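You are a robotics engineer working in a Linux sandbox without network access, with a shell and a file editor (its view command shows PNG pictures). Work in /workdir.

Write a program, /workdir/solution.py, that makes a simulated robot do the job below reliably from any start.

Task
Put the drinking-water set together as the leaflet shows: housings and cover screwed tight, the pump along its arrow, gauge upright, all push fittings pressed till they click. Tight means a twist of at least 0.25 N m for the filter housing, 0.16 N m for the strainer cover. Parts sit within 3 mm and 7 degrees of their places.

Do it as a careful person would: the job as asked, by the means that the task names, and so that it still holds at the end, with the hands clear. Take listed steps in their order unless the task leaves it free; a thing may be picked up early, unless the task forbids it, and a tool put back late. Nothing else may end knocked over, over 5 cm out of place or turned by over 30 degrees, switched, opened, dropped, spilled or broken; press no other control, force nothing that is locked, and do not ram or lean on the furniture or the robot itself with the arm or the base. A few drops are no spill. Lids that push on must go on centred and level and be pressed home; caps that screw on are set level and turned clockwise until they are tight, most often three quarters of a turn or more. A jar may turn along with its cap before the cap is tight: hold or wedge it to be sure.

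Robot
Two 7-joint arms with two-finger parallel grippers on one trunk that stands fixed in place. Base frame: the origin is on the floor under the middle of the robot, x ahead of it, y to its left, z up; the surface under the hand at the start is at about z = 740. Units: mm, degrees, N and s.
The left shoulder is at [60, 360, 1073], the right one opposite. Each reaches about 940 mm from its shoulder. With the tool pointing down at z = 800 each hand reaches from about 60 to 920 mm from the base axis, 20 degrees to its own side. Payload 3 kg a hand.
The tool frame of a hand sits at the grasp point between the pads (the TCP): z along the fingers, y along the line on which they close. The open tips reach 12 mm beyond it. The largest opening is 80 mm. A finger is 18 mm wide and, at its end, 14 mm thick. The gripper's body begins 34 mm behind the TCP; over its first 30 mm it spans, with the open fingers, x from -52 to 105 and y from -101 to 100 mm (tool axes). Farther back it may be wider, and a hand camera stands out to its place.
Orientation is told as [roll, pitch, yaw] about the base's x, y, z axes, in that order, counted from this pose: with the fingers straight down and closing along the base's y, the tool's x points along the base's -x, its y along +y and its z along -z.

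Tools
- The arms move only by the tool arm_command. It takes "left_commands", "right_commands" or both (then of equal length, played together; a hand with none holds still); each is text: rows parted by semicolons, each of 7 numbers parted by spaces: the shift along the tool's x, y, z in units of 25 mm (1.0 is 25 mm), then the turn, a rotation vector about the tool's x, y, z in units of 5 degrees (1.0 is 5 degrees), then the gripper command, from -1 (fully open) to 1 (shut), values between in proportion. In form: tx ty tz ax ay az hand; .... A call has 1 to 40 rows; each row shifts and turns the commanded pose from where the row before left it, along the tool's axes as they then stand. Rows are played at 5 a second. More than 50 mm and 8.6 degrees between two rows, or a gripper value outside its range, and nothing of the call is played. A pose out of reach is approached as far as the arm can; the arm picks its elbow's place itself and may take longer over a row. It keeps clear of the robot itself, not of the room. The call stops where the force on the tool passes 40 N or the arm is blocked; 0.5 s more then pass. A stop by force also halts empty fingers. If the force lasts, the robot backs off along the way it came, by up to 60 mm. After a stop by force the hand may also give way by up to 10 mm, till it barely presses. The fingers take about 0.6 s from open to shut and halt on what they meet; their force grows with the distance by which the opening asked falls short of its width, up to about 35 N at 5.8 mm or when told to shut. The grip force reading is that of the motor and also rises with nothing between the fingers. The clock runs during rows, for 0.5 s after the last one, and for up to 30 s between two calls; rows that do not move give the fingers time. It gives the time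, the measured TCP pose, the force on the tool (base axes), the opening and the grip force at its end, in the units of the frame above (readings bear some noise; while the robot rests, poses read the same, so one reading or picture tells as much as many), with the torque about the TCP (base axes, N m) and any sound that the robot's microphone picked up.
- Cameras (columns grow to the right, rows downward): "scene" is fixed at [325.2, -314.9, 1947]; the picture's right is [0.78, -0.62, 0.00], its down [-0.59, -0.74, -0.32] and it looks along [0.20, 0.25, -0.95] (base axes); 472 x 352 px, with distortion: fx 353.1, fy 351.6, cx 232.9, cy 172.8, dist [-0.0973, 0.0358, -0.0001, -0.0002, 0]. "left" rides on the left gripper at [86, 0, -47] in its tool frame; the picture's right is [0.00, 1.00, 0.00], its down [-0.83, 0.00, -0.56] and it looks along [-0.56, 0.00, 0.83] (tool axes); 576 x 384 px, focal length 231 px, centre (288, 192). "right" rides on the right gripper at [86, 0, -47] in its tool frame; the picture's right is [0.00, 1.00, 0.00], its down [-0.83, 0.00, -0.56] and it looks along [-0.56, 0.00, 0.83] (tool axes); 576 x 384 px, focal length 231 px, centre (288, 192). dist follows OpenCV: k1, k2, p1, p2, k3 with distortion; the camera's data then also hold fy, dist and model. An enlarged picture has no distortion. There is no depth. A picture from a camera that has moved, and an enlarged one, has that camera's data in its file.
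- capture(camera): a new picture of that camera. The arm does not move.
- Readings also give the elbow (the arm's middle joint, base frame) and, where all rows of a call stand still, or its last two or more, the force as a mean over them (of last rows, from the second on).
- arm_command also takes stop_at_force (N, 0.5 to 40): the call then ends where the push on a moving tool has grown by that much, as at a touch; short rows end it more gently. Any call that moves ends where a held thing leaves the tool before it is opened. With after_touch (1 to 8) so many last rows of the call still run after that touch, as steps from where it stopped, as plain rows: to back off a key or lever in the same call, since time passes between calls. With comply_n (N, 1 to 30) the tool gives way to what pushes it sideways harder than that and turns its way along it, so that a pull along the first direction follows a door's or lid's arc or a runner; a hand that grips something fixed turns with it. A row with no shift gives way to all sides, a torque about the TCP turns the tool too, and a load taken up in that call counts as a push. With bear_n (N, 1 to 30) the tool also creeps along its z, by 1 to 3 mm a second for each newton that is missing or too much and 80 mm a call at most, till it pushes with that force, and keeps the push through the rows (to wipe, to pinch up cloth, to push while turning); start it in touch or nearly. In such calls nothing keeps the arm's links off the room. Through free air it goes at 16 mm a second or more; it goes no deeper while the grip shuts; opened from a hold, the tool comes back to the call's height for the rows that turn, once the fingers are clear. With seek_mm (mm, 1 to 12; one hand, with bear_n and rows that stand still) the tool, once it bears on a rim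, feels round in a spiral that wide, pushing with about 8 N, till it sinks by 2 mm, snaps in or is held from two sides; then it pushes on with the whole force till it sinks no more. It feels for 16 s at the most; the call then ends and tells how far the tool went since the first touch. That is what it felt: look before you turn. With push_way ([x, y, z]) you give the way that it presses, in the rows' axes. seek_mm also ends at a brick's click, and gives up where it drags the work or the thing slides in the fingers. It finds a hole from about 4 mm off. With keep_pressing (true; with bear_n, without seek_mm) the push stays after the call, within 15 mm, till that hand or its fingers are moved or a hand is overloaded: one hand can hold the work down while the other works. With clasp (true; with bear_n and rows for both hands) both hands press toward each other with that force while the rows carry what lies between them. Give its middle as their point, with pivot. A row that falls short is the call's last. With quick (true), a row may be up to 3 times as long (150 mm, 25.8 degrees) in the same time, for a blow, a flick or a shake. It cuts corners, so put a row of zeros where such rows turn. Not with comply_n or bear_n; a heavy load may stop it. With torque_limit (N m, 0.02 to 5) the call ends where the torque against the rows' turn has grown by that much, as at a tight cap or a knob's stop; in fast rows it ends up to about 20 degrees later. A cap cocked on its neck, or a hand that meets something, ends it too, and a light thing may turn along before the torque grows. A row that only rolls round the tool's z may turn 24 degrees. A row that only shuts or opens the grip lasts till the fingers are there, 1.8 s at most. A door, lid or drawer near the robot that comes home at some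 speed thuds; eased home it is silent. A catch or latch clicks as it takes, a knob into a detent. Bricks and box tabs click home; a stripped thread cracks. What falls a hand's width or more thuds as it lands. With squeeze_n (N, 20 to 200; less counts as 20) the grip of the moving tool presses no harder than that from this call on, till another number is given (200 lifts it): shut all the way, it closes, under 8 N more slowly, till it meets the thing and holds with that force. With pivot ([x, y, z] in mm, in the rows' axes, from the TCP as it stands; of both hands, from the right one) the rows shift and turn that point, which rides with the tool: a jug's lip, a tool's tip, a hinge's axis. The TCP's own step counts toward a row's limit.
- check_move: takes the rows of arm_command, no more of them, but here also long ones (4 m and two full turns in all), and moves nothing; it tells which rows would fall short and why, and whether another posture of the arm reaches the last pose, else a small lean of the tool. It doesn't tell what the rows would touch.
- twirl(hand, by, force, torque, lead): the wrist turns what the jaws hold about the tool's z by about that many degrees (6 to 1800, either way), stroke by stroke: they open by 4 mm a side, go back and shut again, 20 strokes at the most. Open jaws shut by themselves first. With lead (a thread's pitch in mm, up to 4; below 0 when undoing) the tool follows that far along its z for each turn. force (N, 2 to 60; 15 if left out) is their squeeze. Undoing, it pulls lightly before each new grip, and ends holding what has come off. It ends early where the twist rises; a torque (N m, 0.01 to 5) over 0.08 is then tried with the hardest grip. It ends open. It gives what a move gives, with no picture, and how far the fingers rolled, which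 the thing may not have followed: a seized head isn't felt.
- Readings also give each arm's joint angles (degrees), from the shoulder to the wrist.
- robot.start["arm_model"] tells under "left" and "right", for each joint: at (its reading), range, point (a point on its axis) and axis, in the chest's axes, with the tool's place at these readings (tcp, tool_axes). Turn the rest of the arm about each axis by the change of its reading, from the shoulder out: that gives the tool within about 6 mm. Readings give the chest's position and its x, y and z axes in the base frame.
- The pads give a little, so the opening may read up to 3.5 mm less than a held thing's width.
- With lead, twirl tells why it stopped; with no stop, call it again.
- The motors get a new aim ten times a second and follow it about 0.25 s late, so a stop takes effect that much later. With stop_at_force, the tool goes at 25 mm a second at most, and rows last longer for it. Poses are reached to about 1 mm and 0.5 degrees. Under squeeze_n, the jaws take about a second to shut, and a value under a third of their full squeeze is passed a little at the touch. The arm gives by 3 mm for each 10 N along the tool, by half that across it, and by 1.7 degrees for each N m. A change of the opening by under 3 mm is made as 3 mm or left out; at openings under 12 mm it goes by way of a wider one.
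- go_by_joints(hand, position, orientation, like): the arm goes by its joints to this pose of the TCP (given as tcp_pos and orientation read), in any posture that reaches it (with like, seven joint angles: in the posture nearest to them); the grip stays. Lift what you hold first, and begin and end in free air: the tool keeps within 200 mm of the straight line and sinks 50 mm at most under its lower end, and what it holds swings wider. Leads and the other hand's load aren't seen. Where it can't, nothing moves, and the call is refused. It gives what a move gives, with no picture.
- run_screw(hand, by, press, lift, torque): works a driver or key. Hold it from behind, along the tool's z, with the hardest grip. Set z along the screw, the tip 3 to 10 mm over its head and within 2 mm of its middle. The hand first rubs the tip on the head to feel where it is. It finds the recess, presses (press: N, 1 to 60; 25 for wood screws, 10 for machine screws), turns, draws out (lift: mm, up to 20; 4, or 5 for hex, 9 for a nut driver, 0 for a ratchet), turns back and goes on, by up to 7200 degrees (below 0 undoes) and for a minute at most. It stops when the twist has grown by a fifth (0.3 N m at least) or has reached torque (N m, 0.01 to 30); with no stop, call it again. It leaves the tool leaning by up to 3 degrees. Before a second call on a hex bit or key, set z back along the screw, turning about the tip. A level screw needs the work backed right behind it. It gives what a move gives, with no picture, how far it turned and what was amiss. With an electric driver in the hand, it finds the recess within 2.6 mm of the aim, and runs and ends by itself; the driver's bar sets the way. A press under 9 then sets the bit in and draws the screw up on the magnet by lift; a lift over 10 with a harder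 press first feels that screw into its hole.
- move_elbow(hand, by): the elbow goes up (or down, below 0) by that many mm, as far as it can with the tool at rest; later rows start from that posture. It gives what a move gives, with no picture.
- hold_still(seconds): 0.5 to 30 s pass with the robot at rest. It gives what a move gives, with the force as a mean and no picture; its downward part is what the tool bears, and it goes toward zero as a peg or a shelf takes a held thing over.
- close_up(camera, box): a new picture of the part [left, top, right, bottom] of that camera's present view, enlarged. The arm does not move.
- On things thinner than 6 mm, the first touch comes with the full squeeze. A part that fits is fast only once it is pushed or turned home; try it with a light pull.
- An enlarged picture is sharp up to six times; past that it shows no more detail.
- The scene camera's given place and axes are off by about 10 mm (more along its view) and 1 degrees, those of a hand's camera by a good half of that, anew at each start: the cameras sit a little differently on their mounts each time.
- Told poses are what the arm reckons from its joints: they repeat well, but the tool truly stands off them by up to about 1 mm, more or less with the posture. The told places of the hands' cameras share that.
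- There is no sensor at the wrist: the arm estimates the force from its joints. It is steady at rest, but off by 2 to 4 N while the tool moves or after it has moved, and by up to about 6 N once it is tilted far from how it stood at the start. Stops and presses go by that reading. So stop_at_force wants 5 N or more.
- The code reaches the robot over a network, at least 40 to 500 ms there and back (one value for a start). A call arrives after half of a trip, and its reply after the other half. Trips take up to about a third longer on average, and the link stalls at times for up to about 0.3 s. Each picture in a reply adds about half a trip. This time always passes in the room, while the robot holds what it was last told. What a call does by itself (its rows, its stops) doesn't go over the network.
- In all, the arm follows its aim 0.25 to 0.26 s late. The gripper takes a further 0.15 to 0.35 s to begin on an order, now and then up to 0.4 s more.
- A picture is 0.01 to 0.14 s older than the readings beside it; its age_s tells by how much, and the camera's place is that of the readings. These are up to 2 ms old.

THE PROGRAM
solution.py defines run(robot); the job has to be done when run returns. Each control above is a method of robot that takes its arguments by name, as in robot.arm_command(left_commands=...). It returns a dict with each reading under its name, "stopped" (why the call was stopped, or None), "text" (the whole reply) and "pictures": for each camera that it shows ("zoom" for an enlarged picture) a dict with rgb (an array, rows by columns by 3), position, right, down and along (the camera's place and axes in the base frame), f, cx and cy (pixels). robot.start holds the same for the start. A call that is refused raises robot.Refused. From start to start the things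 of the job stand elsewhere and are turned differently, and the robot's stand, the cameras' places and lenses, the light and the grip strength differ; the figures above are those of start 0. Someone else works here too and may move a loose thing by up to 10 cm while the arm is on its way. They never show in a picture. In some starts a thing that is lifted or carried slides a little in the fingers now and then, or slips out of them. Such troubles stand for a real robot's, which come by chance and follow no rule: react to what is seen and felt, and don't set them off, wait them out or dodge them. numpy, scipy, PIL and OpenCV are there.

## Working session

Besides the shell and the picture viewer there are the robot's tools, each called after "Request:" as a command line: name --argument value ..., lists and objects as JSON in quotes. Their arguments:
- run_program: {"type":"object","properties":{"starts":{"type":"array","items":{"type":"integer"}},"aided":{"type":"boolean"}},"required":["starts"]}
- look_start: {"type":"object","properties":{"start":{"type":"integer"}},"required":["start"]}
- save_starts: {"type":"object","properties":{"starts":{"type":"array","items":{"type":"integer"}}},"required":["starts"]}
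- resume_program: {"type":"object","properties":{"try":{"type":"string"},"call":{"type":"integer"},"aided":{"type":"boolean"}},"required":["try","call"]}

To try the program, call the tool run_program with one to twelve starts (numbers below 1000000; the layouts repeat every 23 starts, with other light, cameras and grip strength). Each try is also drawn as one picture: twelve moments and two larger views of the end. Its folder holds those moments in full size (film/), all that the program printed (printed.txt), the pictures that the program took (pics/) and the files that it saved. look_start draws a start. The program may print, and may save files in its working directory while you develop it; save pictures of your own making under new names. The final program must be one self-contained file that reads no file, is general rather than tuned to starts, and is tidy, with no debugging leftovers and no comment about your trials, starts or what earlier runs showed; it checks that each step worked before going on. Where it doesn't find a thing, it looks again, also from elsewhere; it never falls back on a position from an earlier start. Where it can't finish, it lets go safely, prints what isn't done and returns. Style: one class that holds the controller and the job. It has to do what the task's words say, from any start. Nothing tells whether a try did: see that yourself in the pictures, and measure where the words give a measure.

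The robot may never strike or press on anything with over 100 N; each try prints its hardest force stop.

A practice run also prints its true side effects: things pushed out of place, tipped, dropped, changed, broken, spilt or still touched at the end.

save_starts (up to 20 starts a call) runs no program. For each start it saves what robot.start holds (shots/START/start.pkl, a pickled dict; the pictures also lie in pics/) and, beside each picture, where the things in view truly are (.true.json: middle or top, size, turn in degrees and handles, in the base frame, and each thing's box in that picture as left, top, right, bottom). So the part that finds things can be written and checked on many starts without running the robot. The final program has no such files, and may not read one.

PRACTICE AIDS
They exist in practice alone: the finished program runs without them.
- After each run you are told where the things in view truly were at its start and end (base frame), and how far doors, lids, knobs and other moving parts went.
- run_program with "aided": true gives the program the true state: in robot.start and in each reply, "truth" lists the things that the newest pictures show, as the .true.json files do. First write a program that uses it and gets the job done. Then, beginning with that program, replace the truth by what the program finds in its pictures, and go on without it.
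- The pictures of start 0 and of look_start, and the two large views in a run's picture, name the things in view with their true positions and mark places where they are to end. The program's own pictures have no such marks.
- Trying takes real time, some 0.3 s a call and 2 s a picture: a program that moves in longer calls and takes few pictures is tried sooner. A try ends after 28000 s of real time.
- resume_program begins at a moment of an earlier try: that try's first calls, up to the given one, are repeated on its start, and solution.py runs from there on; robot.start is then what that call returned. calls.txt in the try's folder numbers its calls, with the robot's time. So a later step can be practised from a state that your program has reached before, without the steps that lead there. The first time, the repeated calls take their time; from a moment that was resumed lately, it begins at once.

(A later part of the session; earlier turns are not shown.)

```bash
cd /workdir && cat src/70_job.py
```

```text
# ---------------------------------------------------------------- the controller and the job

SEARCH_ORDER = [BOARD, RING, RING, RING, RACK, PUMP, *CARTRIDGES[1:], LINK, LINK, *TAILS, GAUGE, CARTRIDGES[0], MESH,
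                HOUSING, HOUSING, HOUSING, COVER]
PARKS = {hand: pose((380, -520 * side, 1080), DOWN) for hand, side in SIDES.items()}


class Assembler:
    """Works with one hand at a time while the other one is parked."""

    def __init__(self, robot):
        self.robot, self.now = robot, robot.start
        self.hand, self.held, self.clicks = None, None, 0
        self.openings = dict.fromkeys(SIDES, 80.0)
        self.mounts, self.plates = dict.fromkeys(SIDES, np.eye(4)), {}
        self.things, self.floor, self.bench = [], TABLE + 115, None

    # ------------------------------------------------------------ moving

    def call(self, control, **arguments):
        self.now = getattr(self.robot, control)(**arguments)
        self.clicks += "snap" in str(self.now.get("heard"))
        return self.now["stopped"]

    def read(self, name):
        return np.array(self.now[f"{self.hand}_{name}"])

    def tool(self):
        return pose(self.read("tcp_pos"), Rotation.from_euler("xyz", self.read("orientation"), degrees=True).as_matrix() @ DOWN)

    def play(self, rows, **options):
        """Plays rows of shifts and turns with the grip as it is; tells why they were stopped, if they were."""
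        rows = [[*row, 1 - self.openings[self.hand] / 40] for row in rows]
        for first in range(0, len(rows), 40):
            if self.call("arm_command", **{self.hand + "_commands": rows_text(rows[first:first + 40])}, **options):
                break
        return self.now["stopped"]

    def line(self, tool, stride=30.0, **options):
        return self.play(rows_through([self.tool(), tool], stride), **options)

    def settle(self, tool):
        for _ in range(3):
            if is_near(tool, self.tool(), 0.5, 0.35) or self.line(tool):
                break

    def jaws(self, opening, **options):
        if opening != self.openings[self.hand]:
            self.openings[self.hand] = opening
            self.play(np.zeros((2, 6)), **options)

    def use(self, hand):
        if self.hand not in (None, hand):
            self.go(PARKS[self.hand])
        self.hand = hand

    def others(self, thing=None):
        return [other for other in self.things if other is not thing and not other.lost]

    def travel(self, tool, stride, **options):
        if self.line(tool, stride, **options):
            raise RuntimeError(f"the arm was stopped: {self.now['stopped']}")

    def ease_out(self, height):
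        """Lifts the hand slowly out of a place in which it may be caught."""
        self.travel(shifted(self.tool(), height * Z), 4, stop_at_force=20)

    def go(self, tool, opening=None, detour=True):
        """Takes the tool up, over everything and down to a pose; up there the jaws go to the opening."""
        load = carry(inverse(self.held.grip), self.held.thing.sort.shape.hull) if self.held else np.zeros((0, 3))
        maps = height_maps(self.others(self.held and self.held.thing), max(self.floor, TABLE + 62))
        openings = [self.read("grip_width")] + [opening] * (opening is not None)
        path = plan_route(maps, self.hand, self.read("joint angles"), tool, openings, load)
        if path is None or not self.follow(path, opening):
            if not detour:
                raise RuntimeError("there is no way for the arm")
            self.go(pose((480, -250 * SIDES[self.hand], 1080), DOWN), opening, False)
            return self.go(tool, opening, False)
        if not is_near(tool, self.tool(), 2, 1):
            self.travel(tool, 14)

    def follow(self, path, opening):
        """Goes up to the start of a way and along it, in pieces that are nearly straight; tells whether it got there."""
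        tools, start = arm_at(self.hand, path).tool, 0
        rise = tools[0, 2, 3] - self.tool()[2, 3]
        if rise > 4:
            self.travel(shifted(self.tool(), rise * Z), 30)
        if opening is not None:
            self.jaws(opening)
        for end in straight_pieces(tools[:, :3, 3]):
            angles = Rotation.from_matrix(tools[end, :3, :3] @ DOWN).as_euler("xyz", degrees=True)
            try:
                if self.call("go_by_joints", hand=self.hand, position=tools[end, :3, 3].tolist(), orientation=angles.tolist(), like=path[end].tolist()):
                    raise RuntimeError(f"the arm was stopped: {self.now['stopped']}")
            except self.robot.Refused:
                self.play(rows_through([self.tool(), *tools[end:start:-3][::-1]], 30))
            if not is_near(tools[end], self.tool(), 12, 6):
                return False
            start = end
        return True

    def go_to_best(self, tools, opening, others, extras=0.0, above=0.0):
        """Goes, with the hand that it suits best, over the easiest of the tool poses; gives its number."""
        costs = tool_costs(height_maps(others, self.floor), tools, opening, opening) + extras + self.change_costs()[:, None]
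        if not np.isfinite(costs.min()):
            raise RuntimeError("there is no room for the hand")
        side, number = np.unravel_index(costs.argmin(), costs.shape)
        self.use(list(SIDES)[side])
        self.go(shifted(tools[number], above * Z), None if self.held else opening)
        return number

    def change_costs(self):
        return np.array([0.0 if hand == self.hand else 0.8 for hand in SIDES])

    def own_hand(self):
        """Costs that rule out the other hand."""
        return np.array([[0.0 if hand == self.hand else np.inf] for hand in SIDES])

    # ------------------------------------------------------------ looking

    def view_of(self, picture):
        view = make_view(picture, self.mounts[self.hand])
        view.blockers = [(finger_solids(self.read("grip_width"), 1.5), self.tool())]
        return view

    def look(self):
        return self.view_of(self.robot.capture(camera=self.hand)["pictures"][self.hand])

    def zoom(self, point, reach, thing=None):
        """An enlarged view round a point, in which all other things count as hiding what lies behind them."""
        camera = self.tool() @ CAMERA @ self.mounts[self.hand]
        half = np.clip(FOCAL * reach / norm(point - camera[:3, 3]), 32, PICTURE[1] / 2) * PICTURE / PICTURE[1]
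        centre = np.clip(pixels(Record(camera=camera, f=FOCAL, centre=PICTURE / 2), point), half, PICTURE - half)
        box = [int(value) for value in np.r_[centre - half, centre + half]]
        view = self.view_of(self.robot.close_up(camera=self.hand, box=box)["pictures"]["zoom"])
        view.blockers += [(other.sort.solids, other.frame) for other in self.others(thing) if norm(other.frame[:3, 3] - point) < 300]
        return view

    def measure(self, thing, spread, strictness=1.0):
        """Takes a close look at a resting thing and corrects its pose; tells whether it was there."""
        sort = thing.sort
        view = self.zoom(carry(thing.frame, sort.shape.middle), 1.25 * sort.shape.reach + 10, thing)
        fits = fit_twins([view], sort, thing.frame, spread)
        lead = thing.lead + fits[0].score - fits[-1].score
        fit = fits[0] if lead >= 0 else fits[-1]
        if sort is GAUGE:
            fit = fit_part([view], sort, face_label(view, fit.frame), spread)
        seen = fit.score > sort.plain * strictness
        if seen:
            thing.frame, thing.lead = self.surfaced(sort, fit.frame), min(abs(lead), 0.1)
        return seen

    def sight_seat(self, view, step, held=None):
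        """Corrects where this hand takes the plate to be, from a view of a step's place."""
        blockers = [blocker for blocker in view.blockers if blocker[0] is not BASE.solids] + ([(held.sort.solids, held.frame)] if held else [])
        plate = self.plates[self.hand]
        fit = fit_pose([Record(**{**vars(view), "blockers": blockers})], PLATE, plate, (1.2, 1.2, 0.6, 0.05, 0.05, 0.1),
                       pivot=carry(plate, (*step.at, 20)), spans=(4, 2, 1.5), contrast=7.0, guesses=100)
        return fit.frame if fit.score > 0.3 else plate

    def overview(self, hand, middle):
        """Views of one side of the table, and of the plate from round about."""
        side, views = SIDES[hand], []
        self.use(hand)
        for point, bearing, slant, distance in (((500, middle[1] - 20 * side, TABLE), 10, 8, 390), ((500, middle[1] - 380 * side, TABLE), 0, 5, 420),
                                                ((800, middle[1] - 380 * side, TABLE), 0, 32, 470), ((820, middle[1] - 80 * side, TABLE), 12, 30, 440),
                                                (middle, -20, 48, 260), (middle, 70, 40, 270), (middle, 130, 20, 290)):
            outward = wrap(heading(point - SHOULDERS[hand]) - bearing * side)
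            tools = np.array([looking(point, bearing * side + share * outward, slant + share * (52 - slant), distance + 150 * share)
                              for share in np.linspace(0, 1, 7)])
            possible = np.isfinite(tool_costs(height_maps(self.others(), self.floor), tools, 80, 80)[list(SIDES).index(hand)])
            if possible.any():
                self.go(tools[possible.argmax()], 80.0)
                views.append(self.look())
        return views

    def look_round(self, point, count=2):
        """Views of a point from different sides."""
        ways = np.array([(bearing, slant, distance) for bearing in range(0, 360, 30) for slant in (10, 25, 40, 52) for distance in (260, 360, 500)], float)
        tools, views = np.array([looking(point, *way) for way in ways]), []
        target = Record(camera=pose(np.append(point[:2], TABLE + 12)), blockers=[(other.sort.solids, other.frame) for other in self.others()])
        extras = ways[:, 1] / 30 + ways[:, 2] / 100 + 4 * blocked(target, (tools @ CAMERA)[:, :3, 3])
        for _ in range(count):
            number = self.go_to_best(tools, 80.0, self.others(), extras)
            extras = extras + 3 * ramp(np.abs(wrap(ways[:, 0] - ways[number, 0])), 90, 0)
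            views.append(self.look())
        return views

    def prepare(self, views, thing=None, askew=False):
        """Sorts the pixels of views by colour, leaving out the known things but for those that a thing may lie on."""
        bearers = [RACK, BASE, BOARD] if askew else [RACK] if thing and thing.sort is RING else []
        for view in views:
            view.blockers[1:] = [(other.sort.solids, other.frame) for other in self.others(thing) if other.sort.name in (BASE.name, LEAFLET.name, BOARD.name)]
            paint(view, self.bench)
        for other in self.others(thing):
            if not any(other.sort is sort for sort in bearers):
                set_aside(views, other.sort.solids, other.frame)
        return views

    def survey(self):
        """Finds the plate, gauges both cameras on it and finds everything else."""
        for hand in SIDES:
            self.use(hand)
        for point in ((560, -60, TABLE), (640, -200, TABLE), (640, 100, TABLE)):
            self.go(looking(point, 10, 10, 400))
            view = self.look()
            found = fit_pose([view], PLATE, find_plate(view), (10, 10, 6, 0.7, 0.7, 1.2), spans=(20, 10, 5, 3), guesses=1500)
            if found.score > 0.42:
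                break
        else:
            raise RuntimeError("the base plate wasn't found")
        plate, views = pose(np.append(found.frame[:2, 3], PLATE_TOP), turn(heading(found.frame[:3, 0]) * Z)), []
        for hand in ("right", "left"):
            own = self.overview(hand, plate[:3, 3])
            gauged = calibrate(own, plate)
            if gauged is None:
                raise RuntimeError("the base plate can't be measured")
            self.mounts[hand], self.plates[hand] = gauged.mount, gauged.plate
            for view in own:
                view.camera = view.told @ gauged.mount
            views += own[:4]
        self.bench = plate[:2, 3] + np.array([(-410, -675), (420, 675)])
        self.note(BASE, self.plates["right"])
        self.note(LEAFLET, find_leaflet(self.prepare(views), plate).frame)
        self.prepare(views)
        for sort in SEARCH_ORDER:
            hit = match(views, sort, sort.rests[:1 + sort.shape.clear], sort.level, self.bench)
            if hit and not hit.sure:
                views += self.prepare(self.look_round(hit.frame[:3, 3]))
            if not (hit and hit.sure):
                hit = match(views, sort, sort.rests, sort.level, self.bench)
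            self.note(sort, hit.frame if hit and hit.sure else None)
            if hit and hit.sure:
                set_aside(views, sort.solids, hit.frame)
        self.floor = TABLE

    def note(self, sort, frame):
        self.things.append(Record(sort=sort, frame=frame, lost=frame is None, loose=bool(sort.holds), faint=False, askew=False, lead=0.0,
                                  failed=[], doubts=Counter()))

    def best_match(self, views, thing, askew):
        """What speaks most for a thing that rests on the table or, with askew, leans somewhere near its last place."""
        sort, rests, levels, area = thing.sort, thing.sort.rests, {thing.sort.level, TABLE}, self.bench
        if askew:
            leans = [tilt * axis for tilt in (-45, -30, -15, 15, 30, 45) for axis in (Y, X)[:1 + (sort.spins < ROUND)]]
            rests = rests + [turn(lean) @ rest for lean in leans for rest in rests]
            levels, area = (TABLE, PLATE_TOP, PLATE_TOP + 15), thing.frame[:2, 3] + np.array([[-220], [220]])
        return max(filter(None, (match(views, sort, rests, level, area, askew) for level in levels)), key=merit, default=None)

    def seek(self, thing):
        """Looks for a thing that isn't where it was expected: near by, all over the table, then on and against other things."""
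        print(f"looking for the {thing.sort.name}")
        thing.lost, self.floor, views, seen = True, TABLE + 115, [], []
        try:
            for attempt in (1, 2) if thing.frame is None else range(4):
                askew = attempt == 3
                if attempt in (1, 2):
                    hand = sorted(SIDES, key=lambda hand: thing.frame is None or norm(thing.frame[:3, 3] - SHOULDERS[hand]))[attempt - 1]
                    views += self.prepare(self.overview(hand, self.plates[hand][:3, 3]), thing)
                else:
                    seen = [np.append(thing.frame[:2, 3], TABLE)]
                    views = self.prepare(self.look_round(seen[0], 2 + askew), thing, askew)
                hit = self.best_match(views, thing, askew)
                if hit and all(norm(hit.frame[:3, 3] - point) > 100 for point in seen):
                    seen.append(hit.frame[:3, 3])
                    views += self.prepare(self.look_round(seen[-1]), thing, askew)
                    hit = self.best_match(views, thing, askew)
                if hit and hit.sure:
                    return self.note_found(thing, hit, views)
        finally:
< truncated lines 271-419 >
...tells whether it is at its place."""
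        thing, step, misses = leg.thing, leg.step, 0
        if not self.take(leg):
            return False
        for _ in range(8):
            hover = step.entry + 8 - step.release if leg.last else 20
            self.go(shifted(leg.target @ self.held.grip, hover * Z))
            view = self.check_hold(25)
            if view is None:
                raise RuntimeError(f"the {thing.sort.name} has slipped out")
            if not is_near(leg.hold.frame, self.held.grip, 5, 5):
                self.replan_held(leg, not leg.last)
                continue
            target = leg.target
            if leg.last:
                target = self.sight_seat(view, step, thing) @ inverse(self.plates["right"]) @ target
            short = (self.slip_on if leg.last and thing.sort is RING else self.lower)(target @ self.held.grip, hover, misses)
            if short < 3 or not leg.last:
                thing.frame = target
                self.let_go(leg.hold.release)
                return leg.last
            self.line(shifted(target @ self.held.grip, hover * Z), 8)
            misses += 1
            if misses == 2 and thing.sort.shape.clear and short > 30:
                print(f"the {thing.sort.name} seems to be upside down")
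                self.held.grip, thing.lead = thing.sort.twin @ self.held.grip, 0.2
                self.replan_held(leg, True)
            elif misses == 3:
                thing.doubts[leg.mode] += 6
                self.replan_held(leg, True)
        raise RuntimeError(f"the {thing.sort.name} can't be put down")

    def lower(self, tool, hover, feel=False):
        """Sets the held thing straight down and gives how far it fell short; with feel, it feels round for the way in."""
        self.settle(shifted(tool, hover * Z))
        if hover > 40 and not self.line(shifted(tool, 14 * Z), 4, stop_at_force=8):
            self.settle(shifted(tool, 14 * Z))
        for attempt in range(2):
            if attempt and feel:
                self.play(np.zeros((2, 6)), bear_n=8, seek_mm=4, push_way=(-self.tool()[2, :3]).tolist())
            self.line(shifted(self.tool(), (tool[2, 3] - 3 - self.tool()[2, 3]) * Z), 2, stop_at_force=7)
            if self.tool()[2, 3] < tool[2, 3] + 3:
                break
        return self.tool()[2, 3] - tool[2, 3]

    def slip_on(self, tool, hover, feel):
        """Lowers a ring to just over its head, lets it grow nearly round there and guides it on; gives how far it fell short."""
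        short = self.lower(shifted(tool, 11 * Z), hover - 11, feel)
        if short < 3:
            self.jaws(RING_EASED)
            self.line(shifted(tool, -3 * Z), 2, stop_at_force=7)
        return short

    def let_go(self, opening):
        """Opens the jaws and leaves. Beside a cup they sink a little first, which strips it off a pad that it clings to."""
        thing, tool, self.held = self.held.thing, self.tool(), None
        self.jaws(opening)
        if thing.sort.shape.clear:
            room = headroom(height_maps(self.others())[:1], hand_points(tool[None], opening)).item()
            self.line(shifted(tool, -np.clip(room - 2, 2, 8) * Z), 3, stop_at_force=9)
        self.line(backed_off(tool), 12)
        self.line(shifted(self.tool(), 25 * Z))

    def tuck(self, thing, step):
        """Strokes a ring that hangs on its head down, one fingertip on its high side; tells whether it lies on the plate."""
        seat, yaws = thing.frame, np.arange(0, 360, 15)
        tools, tried = self.goal_of(step, step.seat) @ pose(17.5 * Z, about(2, yaws) @ DOWN), np.zeros(len(yaws))
        for attempt in range(12):
            view = self.zoom(seat[:3, 3], 50, thing)
            flat, hanging = fit_part([view], RING, seat, (1.5, 1.5, 1.5, 1, 1, 0.1)), fit_hanging(view, seat)
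            if flat.score > max(0.38, hanging.score) and is_near(seat, flat.frame, 3, 4):
                return True
            if hanging.score < 0.38 and attempt > 2:
                break
            high = unit(-hanging.frame[:3, 2] * (1, 1, 0))
            number = self.go_to_best(tools, 47.0, self.others(thing), tried + 6 * np.abs(tools[:, :3, 0] @ high), above=35)
            tried[number] += 2
            tool = pose(seat[:3, 3] + 17.5 * Z - high, tools[number, :3, :3])
            self.settle(shifted(tool, 22 * Z))
            if self.line(shifted(tool, -2 * Z), 2, stop_at_force=9) and self.tool()[2, 3] > tool[2, 3] + 4:
                drag = [*(high @ tool[:3, :3] * 0.7 / 25), 0, 0, 0]
                self.play(np.outer([0, 0, 1, 1, 1, 1, 0, 0, 0, -1, -1, -1, -1], drag), bear_n=16)
            self.jaws(54.0)
            self.line(shifted(tool, 50 * Z), 10)
        return False

    def screw(self, thing, step):
        """Turns a housing or the cover down till it is tight, coming anew if the hand is thrown off; tells whether it is."""
        hold, yaws, turned = thing.sort.holds[0], np.arange(0, 360, 10), 0.0
        tools, opening = self.goal_of(step) @ pose(axes=about(2, yaws)) @ hold.frame, hold.width + 18.0
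        lowest = shifted(tools, (step.seat - step.release) * Z)
        free = headroom(height_maps(self.others(thing), filled=thing)[:1], hand_points(lowest, opening))[0] > 0
        arcs = np.array([np.abs(wrap(yaws[~free] - yaw)).min(initial=110) - 10 for yaw in yaws])
        seventh = np.array([posture(hand, lowest).joints[:, 6] for hand in SIDES])
        arcs = np.minimum(arcs, np.minimum(seventh - LIMITS[0, 6], LIMITS[1, 6] - seventh) - 35)
        extras = np.where(arcs >= 20, -arcs / 15, np.inf)
        for _ in range(5):
            number = self.go_to_best(lowest, opening, self.others(thing), extras, above=55)
            extras[:, number] += 1
            arc = arcs[list(SIDES).index(self.hand), number]
            plate = self.sight_seat(self.zoom(carry(self.plates[self.hand], (*step.at, 20)), 110, thing), step, thing)
            top = plate @ inverse(self.plates["right"]) @ tools[number] @ pose(axes=turn(-arc * Z))
            turned, tight = self.wind(thing, step, top, 2 * arc, turned)
            self.ease_out(55)
            if tight and turned > 0.8 * step.turns:
                return True
        return False

    def wind(self, thing, step, top, stroke, turned):
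        """Comes down round a cup and turns it stroke by stroke, following its thread; gives its whole turn and whether it is tight."""
        def start():
            return shifted(top, -THREAD_PITCH * min(turned, step.turns) / 360 * Z)

        opening = self.openings[self.hand]
        self.line(shifted(start(), 40 * Z))
        self.line(start(), 5, stop_at_force=9)
        while turned < 2 * step.turns and is_near(start(), self.tool(), 4, 3):
            self.settle(start())
            stopped = self.call("twirl", hand=self.hand, by=float(stroke), force=15, torque=step.torque, lead=THREAD_PITCH)
            rolled, self.openings[self.hand] = self.now.get("fingers rolled", 0), float(self.read("grip_width"))
            turned += rolled
            caught = norm((self.tool() - top)[:2, 3]) > 3.5 and not self.rock_loose(thing, top, opening - 6)
            if self.openings[self.hand] < opening - 5 and not caught:
                self.jaws(opening)
            if caught or "torque asked" in str(stopped) or rolled < 3:
                return turned, "torque asked" in str(stopped)
            self.play(np.tile([0, 0, 0, 0, 0, -rolled / 50], (10, 1)))
            self.line(start())
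        return turned, False

    def rock_loose(self, thing, top, opening):
        """Rocks the hand, toward where it has more room, till a pad that clings to a cup comes off; tells whether it did."""
        self.jaws(opening)
        tilted = self.tool() @ pose(axes=about(1, np.array([-12, 12])))
        side = (-1, 1)[headroom(height_maps(self.others(thing))[:1], hand_points(tilted, opening)).argmax()]
        for angle in (9, 14, 20):
            if self.play(np.outer([side] * angle + [-side] * angle, [0, 0, 0, 0, 0.2, 0])):
                break
            if norm((self.tool() - top)[:2, 3]) < 2.5:
                return True
        return False

    def press(self, thing, step):
        """Presses a fitting home with the shut fingertips; tells whether it clicked."""
        leans = [np.eye(3)] + [turn(tilt * axis) for tilt in (6, 12, 20) for axis in (X, -X, Y, -Y)]
        axes = np.array([turn(yaw * Z) @ DOWN @ lean for yaw in range(0, 360, 15) for lean in leans])
        tilts = angle_between(axes[:, :, 2], -Z)
        for point in thing.sort.presses * 2:
            if self.clicks:
                break
            top = carry(self.goal_of(step, step.seat), point)
            tools = pose(top - 12.3 * axes[:, :, 2], axes)
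            clear = headroom(height_maps([thing])[:1], hand_points(shifted(tools, 9 * Z), 0))[0] > 0
            tool = tools[self.go_to_best(tools, 0.0, self.others(thing), np.where(clear, tilts / 6, np.inf), above=20)]
            plate = self.sight_seat(self.zoom(top - 25 * Z, 70, thing), step, thing)
            tool = plate @ inverse(self.plates["right"]) @ tool
            self.settle(shifted(tool, 15 * Z))
            sound = self.line(shifted(tool, -8 * Z), 2, stop_at_force=6)
            for force in (16, 24, 30):
                if sound and not self.clicks:
                    stopped = self.play(np.zeros((8, 6)), bear_n=force, push_way=(-self.tool()[2, :3]).tolist())
                    sound = not stopped and self.read("grip_width") < 0.5
            if not sound:
                self.jaws(24.0)
            self.ease_out(25)
            if not sound:
                break
        return self.clicks > 0

    # ------------------------------------------------------------ the job

    def carry_out(self, move):
        """Makes a move and tells whether the thing is now at its place; one that fell over that place and isn't found is taken to be."""
        try:
            return move.act(move)
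        except RuntimeError as mishap:
            print(mishap)
        self.play(np.zeros((3, 6)))
        if self.held and self.check_hold(25):
            move.thing.doubts[move.mode] += 4
            self.set_down()
            return False
        self.held = None
        self.seek(move.thing)
        if move.last and self.is_over(move.thing, move.step, 20 if move.thing.lost else 5):
            move.thing.frame = move.target
            return True
        return False

    def set_down(self):
        """Puts the held thing on the table as it is."""
        thing, axes = self.held.thing, (self.tool() @ inverse(self.held.grip))[:3, :3]
        spots = lay_poses(height_maps(self.others(thing)), thing.sort)
        tools = np.array([resting(thing.sort.shape, axes, spot[:3, 3], TABLE) for spot in spots]) @ self.held.grip
        tools = shifted(tools, max(0, TABLE + 2 - hand_points(tools[:1], 80)[..., 2].min()) * Z)
        tool = tools[self.go_to_best(tools, self.openings[self.hand], self.others(thing), self.own_hand(), above=20)]
        self.lower(tool, 20)
        thing.frame = self.tool() @ inverse(self.held.grip)
        self.let_go(min(80.0, float(self.read("grip_width")) + (38 if thing.sort is RING else 20)))

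    def clear_the_back(self):
        """Brings forward the parts that the growing set would shut in."""
        fixed = [thing for thing in self.others() if not thing.loose]
        for thing in sorted((thing for thing in self.others() if thing.loose), key=lambda thing: -thing.sort.shape.reach):
            step = last_step(thing.sort)
            for _ in range(7):
                if thing.lost or pick_cost(fixed + self.built_before(step), thing) < min(pick_cost(fixed, thing), 20) + 1.5:
                    break
                move = self.next_move([thing], step, lay=True)
                if move is None:
                    break
                self.carry_out(move)

    def fasten(self, thing, step):
        """Makes a part fast that was let go at its place; tells whether it is, or gives None if it has to be taken again."""
        thing.sort = step.sort
        seat = thing.frame = shifted(thing.frame, (step.landing - step.release) * Z)
        seen = step.finish in (None, "press") and self.measure(thing, (1.5, 1.5, 1.5, 1, 1, 2))
        if seen and not is_near(seat, thing.frame, 4, 5):
            return None
        if getattr(self, step.finish)(thing, step) if step.finish else seen:
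            return True
        self.seek(thing)
        if thing.lost or self.is_over(thing, step, 5):
            return step.finish is None and not thing.lost
        return None

    def fetch(self, step):
        """Makes the next move toward a step; gives the part if it is then at its place. A ring that has fallen round a head stays there."""
        things = [thing for thing in self.things if thing.sort.name == step.sort.name and thing.loose]
        if step.sort is RING:
            for thing in things:
                if self.is_over(thing, step, 5):
                    thing.frame = self.goal_of(step)
                    return thing
            things = [thing for thing in things if not any(self.is_over(thing, other, 5) for other in STEPS if other.sort is RING)]
        if things and all(thing.lost for thing in things):
            self.seek(things[0])
        move = self.next_move([thing for thing in things if not thing.lost], step)
        if move is None:
            raise RuntimeError(f"there is no way to fetch the {step.sort.name}")
        return move.thing if self.carry_out(move) else None

    def mount(self, step):
        """Does one step of the leaflet; tells whether it is sure to be done."""
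        for _ in range(14):
            self.clicks = 0
            thing = self.fetch(step)
            done = thing and self.fasten(thing, step)
            if done is not None:
                thing.frame, thing.loose, thing.lost = self.goal_of(step, step.seat), False, False
                return done
        raise RuntimeError(f"the {step.sort.name} can't be brought to its place")

    def run(self):
        undone = list(STEPS)
        try:
            self.survey()
            self.clear_the_back()
            for step in STEPS:
                if self.mount(step):
                    undone = [other for other in undone if other is not step]
                    print(f"{step.sort.name}: in place")
        except (RuntimeError, self.robot.Refused) as trouble:
            print(f"stopped: {trouble}")
        self.withdraw()
        print("not done: " + ", ".join(step.sort.name for step in undone) if undone else "the set is together")

    def withdraw(self):
        """Sets down what the hand still holds and takes the hand away."""
        try:
            self.ease_out(25)
            if self.held:
                self.set_down()
            self.go(PARKS[self.hand])
        except (RuntimeError, self.robot.Refused) as trouble:
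            print(f"the hand stays where it is: {trouble}")


def run(robot):
    Assembler(robot).run()
```

```bash
cd /workdir && sed -n 268,422p src/70_job.py
```

```text
                if hit and hit.sure:
                    return self.note_found(thing, hit, views)
        finally:
            self.floor = TABLE

    def note_found(self, thing, hit, views):
        """Notes a thing's new pose; where it is close to others, it is checked for leaning on them."""
        thing.frame = hit.frame
        if not hit.askew and headroom(height_maps(self.others(), floor=0)[2:3], body_points(thing)) < 0:
            leaning = self.best_match(self.prepare(views, thing, True), thing, True)
            if leaning and leaning.sure and merit(leaning) > merit(hit) + 0.2:
                hit = leaning
        thing.frame, thing.askew, thing.lost, thing.lead = self.surfaced(thing.sort, hit.frame), hit.askew, False, 0.0
        if thing.sort is GAUGE and thing.frame[2, 2] < 0.95:
            thing.sort = FALLEN_GAUGE

    def surfaced(self, sort, frame):
        """A measured pose, raised if it lies a little under the top of the table or the plate."""
        depth = -distance_to(BASE.solids[:1], carry(inverse(self.plates["right"]) @ frame, sort.shape.hull)).min()
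        return on_table(sort, shifted(frame, np.clip(depth, 0, 3) * Z))

    # ------------------------------------------------------------ deciding

    def goal_of(self, step, height=None, plate=None):
        return (self.plates["right"] if plate is None else plate) @ pose((*step.at, step.release if height is None else height))

    def is_over(self, thing, step, distance):
        """Whether a thing was last seen about upright at or over a step's place."""
        return thing.frame is not None and thing.frame[2, 2] > 0.85 and norm((thing.frame - self.goal_of(step))[:2, 3]) < distance

    def built_before(self, step):
        """The parts that will stand on the plate by the time of a step."""
        return [Record(sort=earlier.sort, frame=self.goal_of(earlier, earlier.seat)) for earlier in STEPS[:step.number]]

    def leg_for(self, thing, step, others, lay=False):
        sort = thing.sort
        start = pick_costs(others, thing)
        starting = start.costs + [thing.doubts[mode] for mode in range(len(start.costs))] + np.repeat(self.change_costs(), len(start.holds))
        leg = plan_leg(others + self.built_before(step) * lay, sort, start.holds, starting, self.goal_of(step), lay)
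        return leg and Record(**vars(leg), thing=thing, step=step, tool=start.tools[leg.mode], act=self.bring)

    def move_for(self, thing, step, others, lay=False):
        """A carry for a thing, or else a push after which it can be taken."""
        leg = self.leg_for(thing, step, others, lay)
        if leg or np.isfinite(pick_cost(others, thing)):
            return leg
        push = plan_push(others, thing)
        return push and Record(**vars(push), thing=thing, last=False, act=self.shove)

    def next_move(self, things, step, lay=False):
        """The best next move for any of the like things, or one that takes a neighbour out of their way."""
        legs = [self.leg_for(thing, step, self.others(thing), lay) for thing in things]
        if any(legs):
            return min(filter(None, legs), key=lambda leg: leg.cost)
        for thing in things:
            others, places = self.others(thing), np.array([thing.frame[:3, 3], self.goal_of(step)[:3, 3]])
            near = sorted((other for other in others if other.loose), key=lambda other: norm(other.frame[:3, 3] - places).min())[:4]
            for plan in (self.leg_for, self.move_for):
                for gone in [[]] + [[other] for other in near] + [near]:
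                    move = plan(thing, step, [other for other in others if not any(other is one for one in gone)], lay)
                    if move and not gone:
                        return move
                    for other in gone if move else ():
                        aside = self.leg_for(other, last_step(other.sort), self.others(other), lay=True)
                        if aside:
                            return aside
        return None

    # ------------------------------------------------------------ handling

    def approach(self, move, opening):
        """Comes over a thing and checks on it; gives the tool's pose for the move, or None if it has to be planned anew."""
        thing, expected = move.thing, move.thing.frame
        self.use(move.hand)
        self.go(shifted(backed_off(move.tool), 35 * Z), opening)
        if not self.measure(thing, (4, 4, 2, 3, 3, 5) if thing.askew else (4, 4, 0.7, 0.3, 0.3, 5), 0.6 if thing.faint else 1.4):
            self.seek(thing)
            thing.faint = norm(carry(thing.frame, thing.sort.shape.middle) - carry(expected, thing.sort.shape.middle)) < 8
            return None
        tool = thing.frame @ inverse(expected) @ move.tool
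        possible = np.isfinite(tool_costs(height_maps(self.others(thing)), tool[None], opening, opening)[list(SIDES).index(self.hand), 0])
        return tool if is_near(expected, thing.frame, *((5, 7) if possible else (1.2, 1.5))) else None

    def shove(self, push):
        tool = self.approach(push, push.opening)
        if tool is not None:
            tool = pose(np.append(tool[:2, 3], push.tool[2, 3]), push.tool[:3, :3])
            self.line(shifted(tool, 60 * Z))
            self.line(tool, 5, stop_at_force=10)
            if self.tool()[2, 3] < tool[2, 3] + 3:
                way = push.end[:3, 3] - push.tool[:3, 3]
                self.line(shifted(self.tool(), way), 4, stop_at_force=14)
                self.line(shifted(self.tool(), -4 * unit(way)))
                push.thing.frame = push.target
            self.line(shifted(self.tool(), 70 * Z))
            self.seek(push.thing)

    def take(self, leg):
        """Picks a thing up; tells whether it is held."""
        thing, hold = leg.thing, leg.hold
        tool = self.approach(leg, hold.opening)
        if tool is None:
            return False
        thing.faint = False
        self.line(backed_off(tool))
        self.settle(backed_off(tool))
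        for _ in range(2):
            if not self.line(tool, 5, stop_at_force=9):
                self.settle(tool)
                break
        if is_near(tool, self.tool(), 3, 3):
            self.jaws(RING_SQUASHED if thing.sort is RING else 0.0, squeeze_n=thing.sort.squeeze)
            if thing.sort is RING or abs(self.read("grip_width") - hold.width + 1) < 4.5:
                grip = hold.frame @ pose((inverse(tool) @ self.tool())[:3, 3] * (1, 0, 1))
                self.held, thing.askew = Record(thing=thing, grip=grip, width=self.read("grip_width")), False
                self.travel(backed_off(self.tool(), 15), 5)
                return True
            self.jaws(hold.opening)
        thing.failed.append(tool)
        self.line(backed_off(self.tool()))
        return False

    def check_hold(self, reach):
        """Corrects how the held thing sits in the fingers; gives the view, or None if the thing is gone."""
        thing, tool = self.held.thing, self.tool()
        sort, thing.frame = thing.sort, tool @ inverse(self.held.grip)
        if self.read("grip_width") < self.held.width - 6:
            return None
        view = self.zoom(carry(thing.frame, sort.shape.middle) - reach / 2 * Z, 1.15 * sort.shape.reach + reach / 2 + 8, thing)
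        squash = np.diag([1, self.held.width / (2 * sort.solids[0].half[0]) if sort is RING else 1, 1, 1])
        options = dict(axes=tool[:3, :3], pivot=tool[:3, 3])
        firm = fit_twins([view], sort, thing.frame @ squash, (1.2, 0.7, 1.2, 0.5, 1, 0.5), spans=(3, 2, 1.5), guesses=100, **options)
        slid = fit_part([view], sort, thing.frame @ squash, (6, 0.7, 6, 1, 8, 1), (14, 6, 3, 1.5), guesses=2000, **options)
        fit = (firm[0], slid, firm[-1])[np.argmax([firm[0].score, slid.score - 0.06, firm[-1].score - 0.04 - thing.lead])]
        if sort is RING and fit.score < 0.4:
            return None
        if fit.score > sort.plain:
            thing.frame = fit.frame @ inverse(squash)
            self.held.grip = inverse(thing.frame) @ tool
        return view

    def replan_held(self, leg, lay):
        sort = leg.thing.sort
        holds = [Record(**{**vars(leg.hold), "frame": self.held.grip})] + sort.holds
        starting = np.where(np.arange(2 * len(holds)) == len(holds) * list(SIDES).index(self.hand), 0, np.inf)
        new = plan_leg(self.others(leg.thing), sort, holds, starting, self.goal_of(leg.step), lay)
        if new is None:
            raise RuntimeError(f"the {sort.name} sits badly in the fingers")
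        leg.hold, leg.last, leg.target = new.hold, new.last, new.target

    def bring(self, leg):
        """Carries a thing to its place or to a spot on the table; tells whether it is at its place."""
        thing, step, misses = leg.thing, leg.step, 0
        if not self.take(leg):
            return False
```

```bash
cd /workdir && cat dev/mk.py && cat dev/tr.sh && cat dev/an.py && python3 dev/mk.py && tail -60 solution.py
```

```text
"""mk.py [rundir call] [--until N] : builds a traced solution.py (optionally resuming from a saved state)"""
import sys,glob,pickle,re,os,py_compile
a=sys.argv[1:]; until=99
if '--until' in a: i=a.index('--until'); until=int(a[i+1]); del a[i:i+2]
res=''; exp=''
if '--exp' in a: i=a.index('--exp'); exp=open(a[i+1]).read(); del a[i:i+2]
if a:
    d=glob.glob('/workdir/runs/%s*'%a[0])[0]; st=pickle.load(open(glob.glob(d+'/**/state%04d.pkl'%int(a[1]),recursive=True)[0],'rb')); st['calls']=int(a[1])
    st['first']=sum(1 for n,f,l,loose in st['things'] if not loose)-4
    for h in ('mounts','plates'): st[h]={k:v.tolist() for k,v in st[h].items()}
    res=pickle.dumps(st,protocol=2) and None
    import numpy as np
    for h in ('mounts','plates'): st[h]={k:np.array(v) for k,v in st[h].items()}
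    res=pickle.dumps(st).hex()
src=''.join(open(f).read() for f in sorted(glob.glob('/workdir/src/*.py')))
open('/workdir/solution.py','w').write(src+open('/workdir/dev/trace.py').read()+'RESUME=%r\nUNTIL=%d\n'%(res,until)+exp)
py_compile.compile('/workdir/solution.py',doraise=True)
#!/bin/bash
# tr.sh RUNDIR : brief trace
sed -n '/> mount/,$p' /workdir/runs/$1/trace.txt | grep "DROPPED\|< seek\|> bring\|> shove\|left the tool;\|< take False\|< mount\|40\.\? N\|< lower False\|slipped\|stopped:\|set_down\|< fasten None" | grep -v "^the arm" | sed 's/  */ /g; s/\[ /[/g; s/t=[0-9.]* //; s/yaw-\?[0-9]*//g; s/heard None rolled None//' | cut -c1-${2:-150}
"""an.py RUN [start..]: anomalies in the traces"""
import sys,glob,re
for d in sorted(glob.glob('/workdir/runs/%s_start*'%sys.argv[1])):
    if len(sys.argv)>2 and d.split('start')[-1] not in sys.argv[2:]: continue
    print('=====',d); L=open(d+'/trace.txt').read().split('\n'); step=''
    for i,l in enumerate(L):
        s=l.strip(); show=False
        if s.startswith('> mount'): step=' '.join(s.split()[4:6])
        if 'STOP' in s and not re.search('STOP (None|the force on the tool changed|the twist at the wrist rose)',s): show=True; s=re.sub(r' heard None| rolled None','',s)
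        if re.match(r'(< (take|lower|fasten|mount|screw|press|tuck) (False|None)|> (seek|shove|replan|look_round|set_down)|< seek|REFUSED|Trace|  File|\w*Error)',s): show=True
        if s and not re.match(r'[<>.]|fit |match |calib|.*: in place',s) and not l.startswith('    '): show=True
        if 'heard' in s and not re.search('heard (None|snap )',s): show=True
        if show: print('%4d [%s] %s'%(i+1,step,s[:190]))
        try: return old(s, *a, **k)
        finally: _LOUD[0] -= 1
    setattr(Assembler, name, new)
for _n in ('measure', 'sight_seat', 'check_hold', 'tuck'): _loud(_n)
def _state(s):
    return dict(mounts=s.mounts, plates=s.plates, bench=s.bench, hand=s.hand, openings=s.openings, things=[(t.sort.name, t.frame, t.lost, t.loose) for t in s.things])
def _save(s, *a, **k):
    _pickle.dump(_state(s), open('state%04d.pkl' % _N[0], 'wb')); return ''
_wrap('survey', lambda s: '', lambda s, r: _save(s) + str({h: (s.mounts[h][:3, 3], turn_of(s.mounts[h][:3, :3]), _f(s.plates[h])) for h in SIDES}) + ''.join('\n    %s %s' % (t.sort.name, _f(t.frame)) for t in s.things))
_wrap('mount', lambda s, st: _save(s) + '%d %s' % (st.number, st.sort.name), lambda s, r, st: r)
_wrap('bring', lambda s, l: '%s %s %s>%s mode %d cost %.1f last %s from %s to %s' % (l.thing.sort.name, l.hand, _desc(l.tool), _desc(l.target @ l.hold.frame), l.mode, l.cost, l.last, _f(l.thing.frame), _f(l.target)), lambda s, r, l: r)
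_wrap('shove', lambda s, p: '%s %s %s open %d by %s' % (p.thing.sort.name, p.hand, _desc(p.tool), p.opening, (p.target - p.thing.frame)[:3, 3]), lambda s, r, p: _f(p.thing.frame))
_wrap('take', None, lambda s, r, l: '%s %s w %s' % (r, _f(l.thing.frame), s.read('grip_width')))
_wrap('seek', lambda s, t: t.sort.name, lambda s, r, t: '%s %s' % (t.lost, _f(t.frame)))
_wrap('lower', None, lambda s, r, tool, *a, **k: '%s off %s F %s' % (r < 3, (s.tool() - tool)[:3, 3], s.read('force')))
_wrap('tuck', lambda s, *a: '', lambda s, r, *a: r)
_wrap('fasten', None, lambda s, r, t, st: '%s %s' % (r, carry(inverse(s.goal_of(st, st.seat, s.plates[s.hand])), t.frame[:3, 3])))
_wrap('replan_held', lambda s, l, lay: 'grip off %s %s' % ((s.held.grip - l.hold.frame)[:3, 3], turn_of(l.hold.frame[:3, :3].T @ s.held.grip[:3, :3])), lambda s, r, l, lay: l.last)
_wrap('screw', lambda s, *a: '', lambda s, r, *a: r)
_wrap('press', lambda s, *a: '', lambda s, r, *a: r)
_wrap('set_down', lambda s: '')
_wrap('look_round', lambda s, p, *a: p)
_oldhang = fit_hanging
def fit_hanging(v, seat):
    l, _LOUD[0] = _LOUD[0], 0
    r = _oldhang(v, seat); _LOUD[0] = l
    _p('hanging %.2f high at %.0f' % (r.score, heading(-r.frame[:3, 2]))); return r
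_oldmatch = match
def match(views, sort, *a):
    h = _oldmatch(views, sort, *a)
    _p('match', sort.name, h and '%.2f %.2f %s %s' % (h.share, h.score, h.sure, _f(h.frame)))
    return h
_oldcal = calibrate
def calibrate(v, p):
    r = _oldcal(v, p); _p('calibrate', len(v), r and (r.score, r.values, np.sqrt(np.diag(r.doubt)))); return r
_KINDS = {k.name: k for k in [BASE, LEAFLET] + SEARCH_ORDER}
def run(robot):
    s = Assembler(robot)
    try:
        if RESUME:
            st = _pickle.loads(bytes.fromhex(RESUME))
            def survey():
                s.mounts, s.plates, s.bench, s.hand, s.openings, s.floor = st['mounts'], st['plates'], st['bench'], st['hand'], st['openings'], TABLE
                for name, fr, lost, loose in st['things']:
                    s.note(_KINDS[name], fr); s.things[-1].lost, s.things[-1].loose = lost, loose
            s.survey = survey
            _N[0] = st['calls']
            if st['first']: s.clear_the_back = lambda: None
        else: st = dict(first=0)
        old = s.mount
        s.mount = lambda step: old(step) if st['first'] <= step.number < UNTIL else step.number == UNTIL and _save(s) or True
        if 'experiment' in globals(): s.survey(); experiment(s)
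        else: s.run()
    except Exception:
        print(_tb.format_exc())
    print('cpu %.0f calls %d' % (_time.process_time(), _N[0]))
_wrap('slip_on', None, lambda s, r, tool, *a: 'off %s w %s' % ((s.tool() - tool)[:3, 3], s.read('grip_width')))
_wrap('rock_loose', lambda s, *a: '', lambda s, r, *a: r)
RESUME=''
UNTIL=99
```

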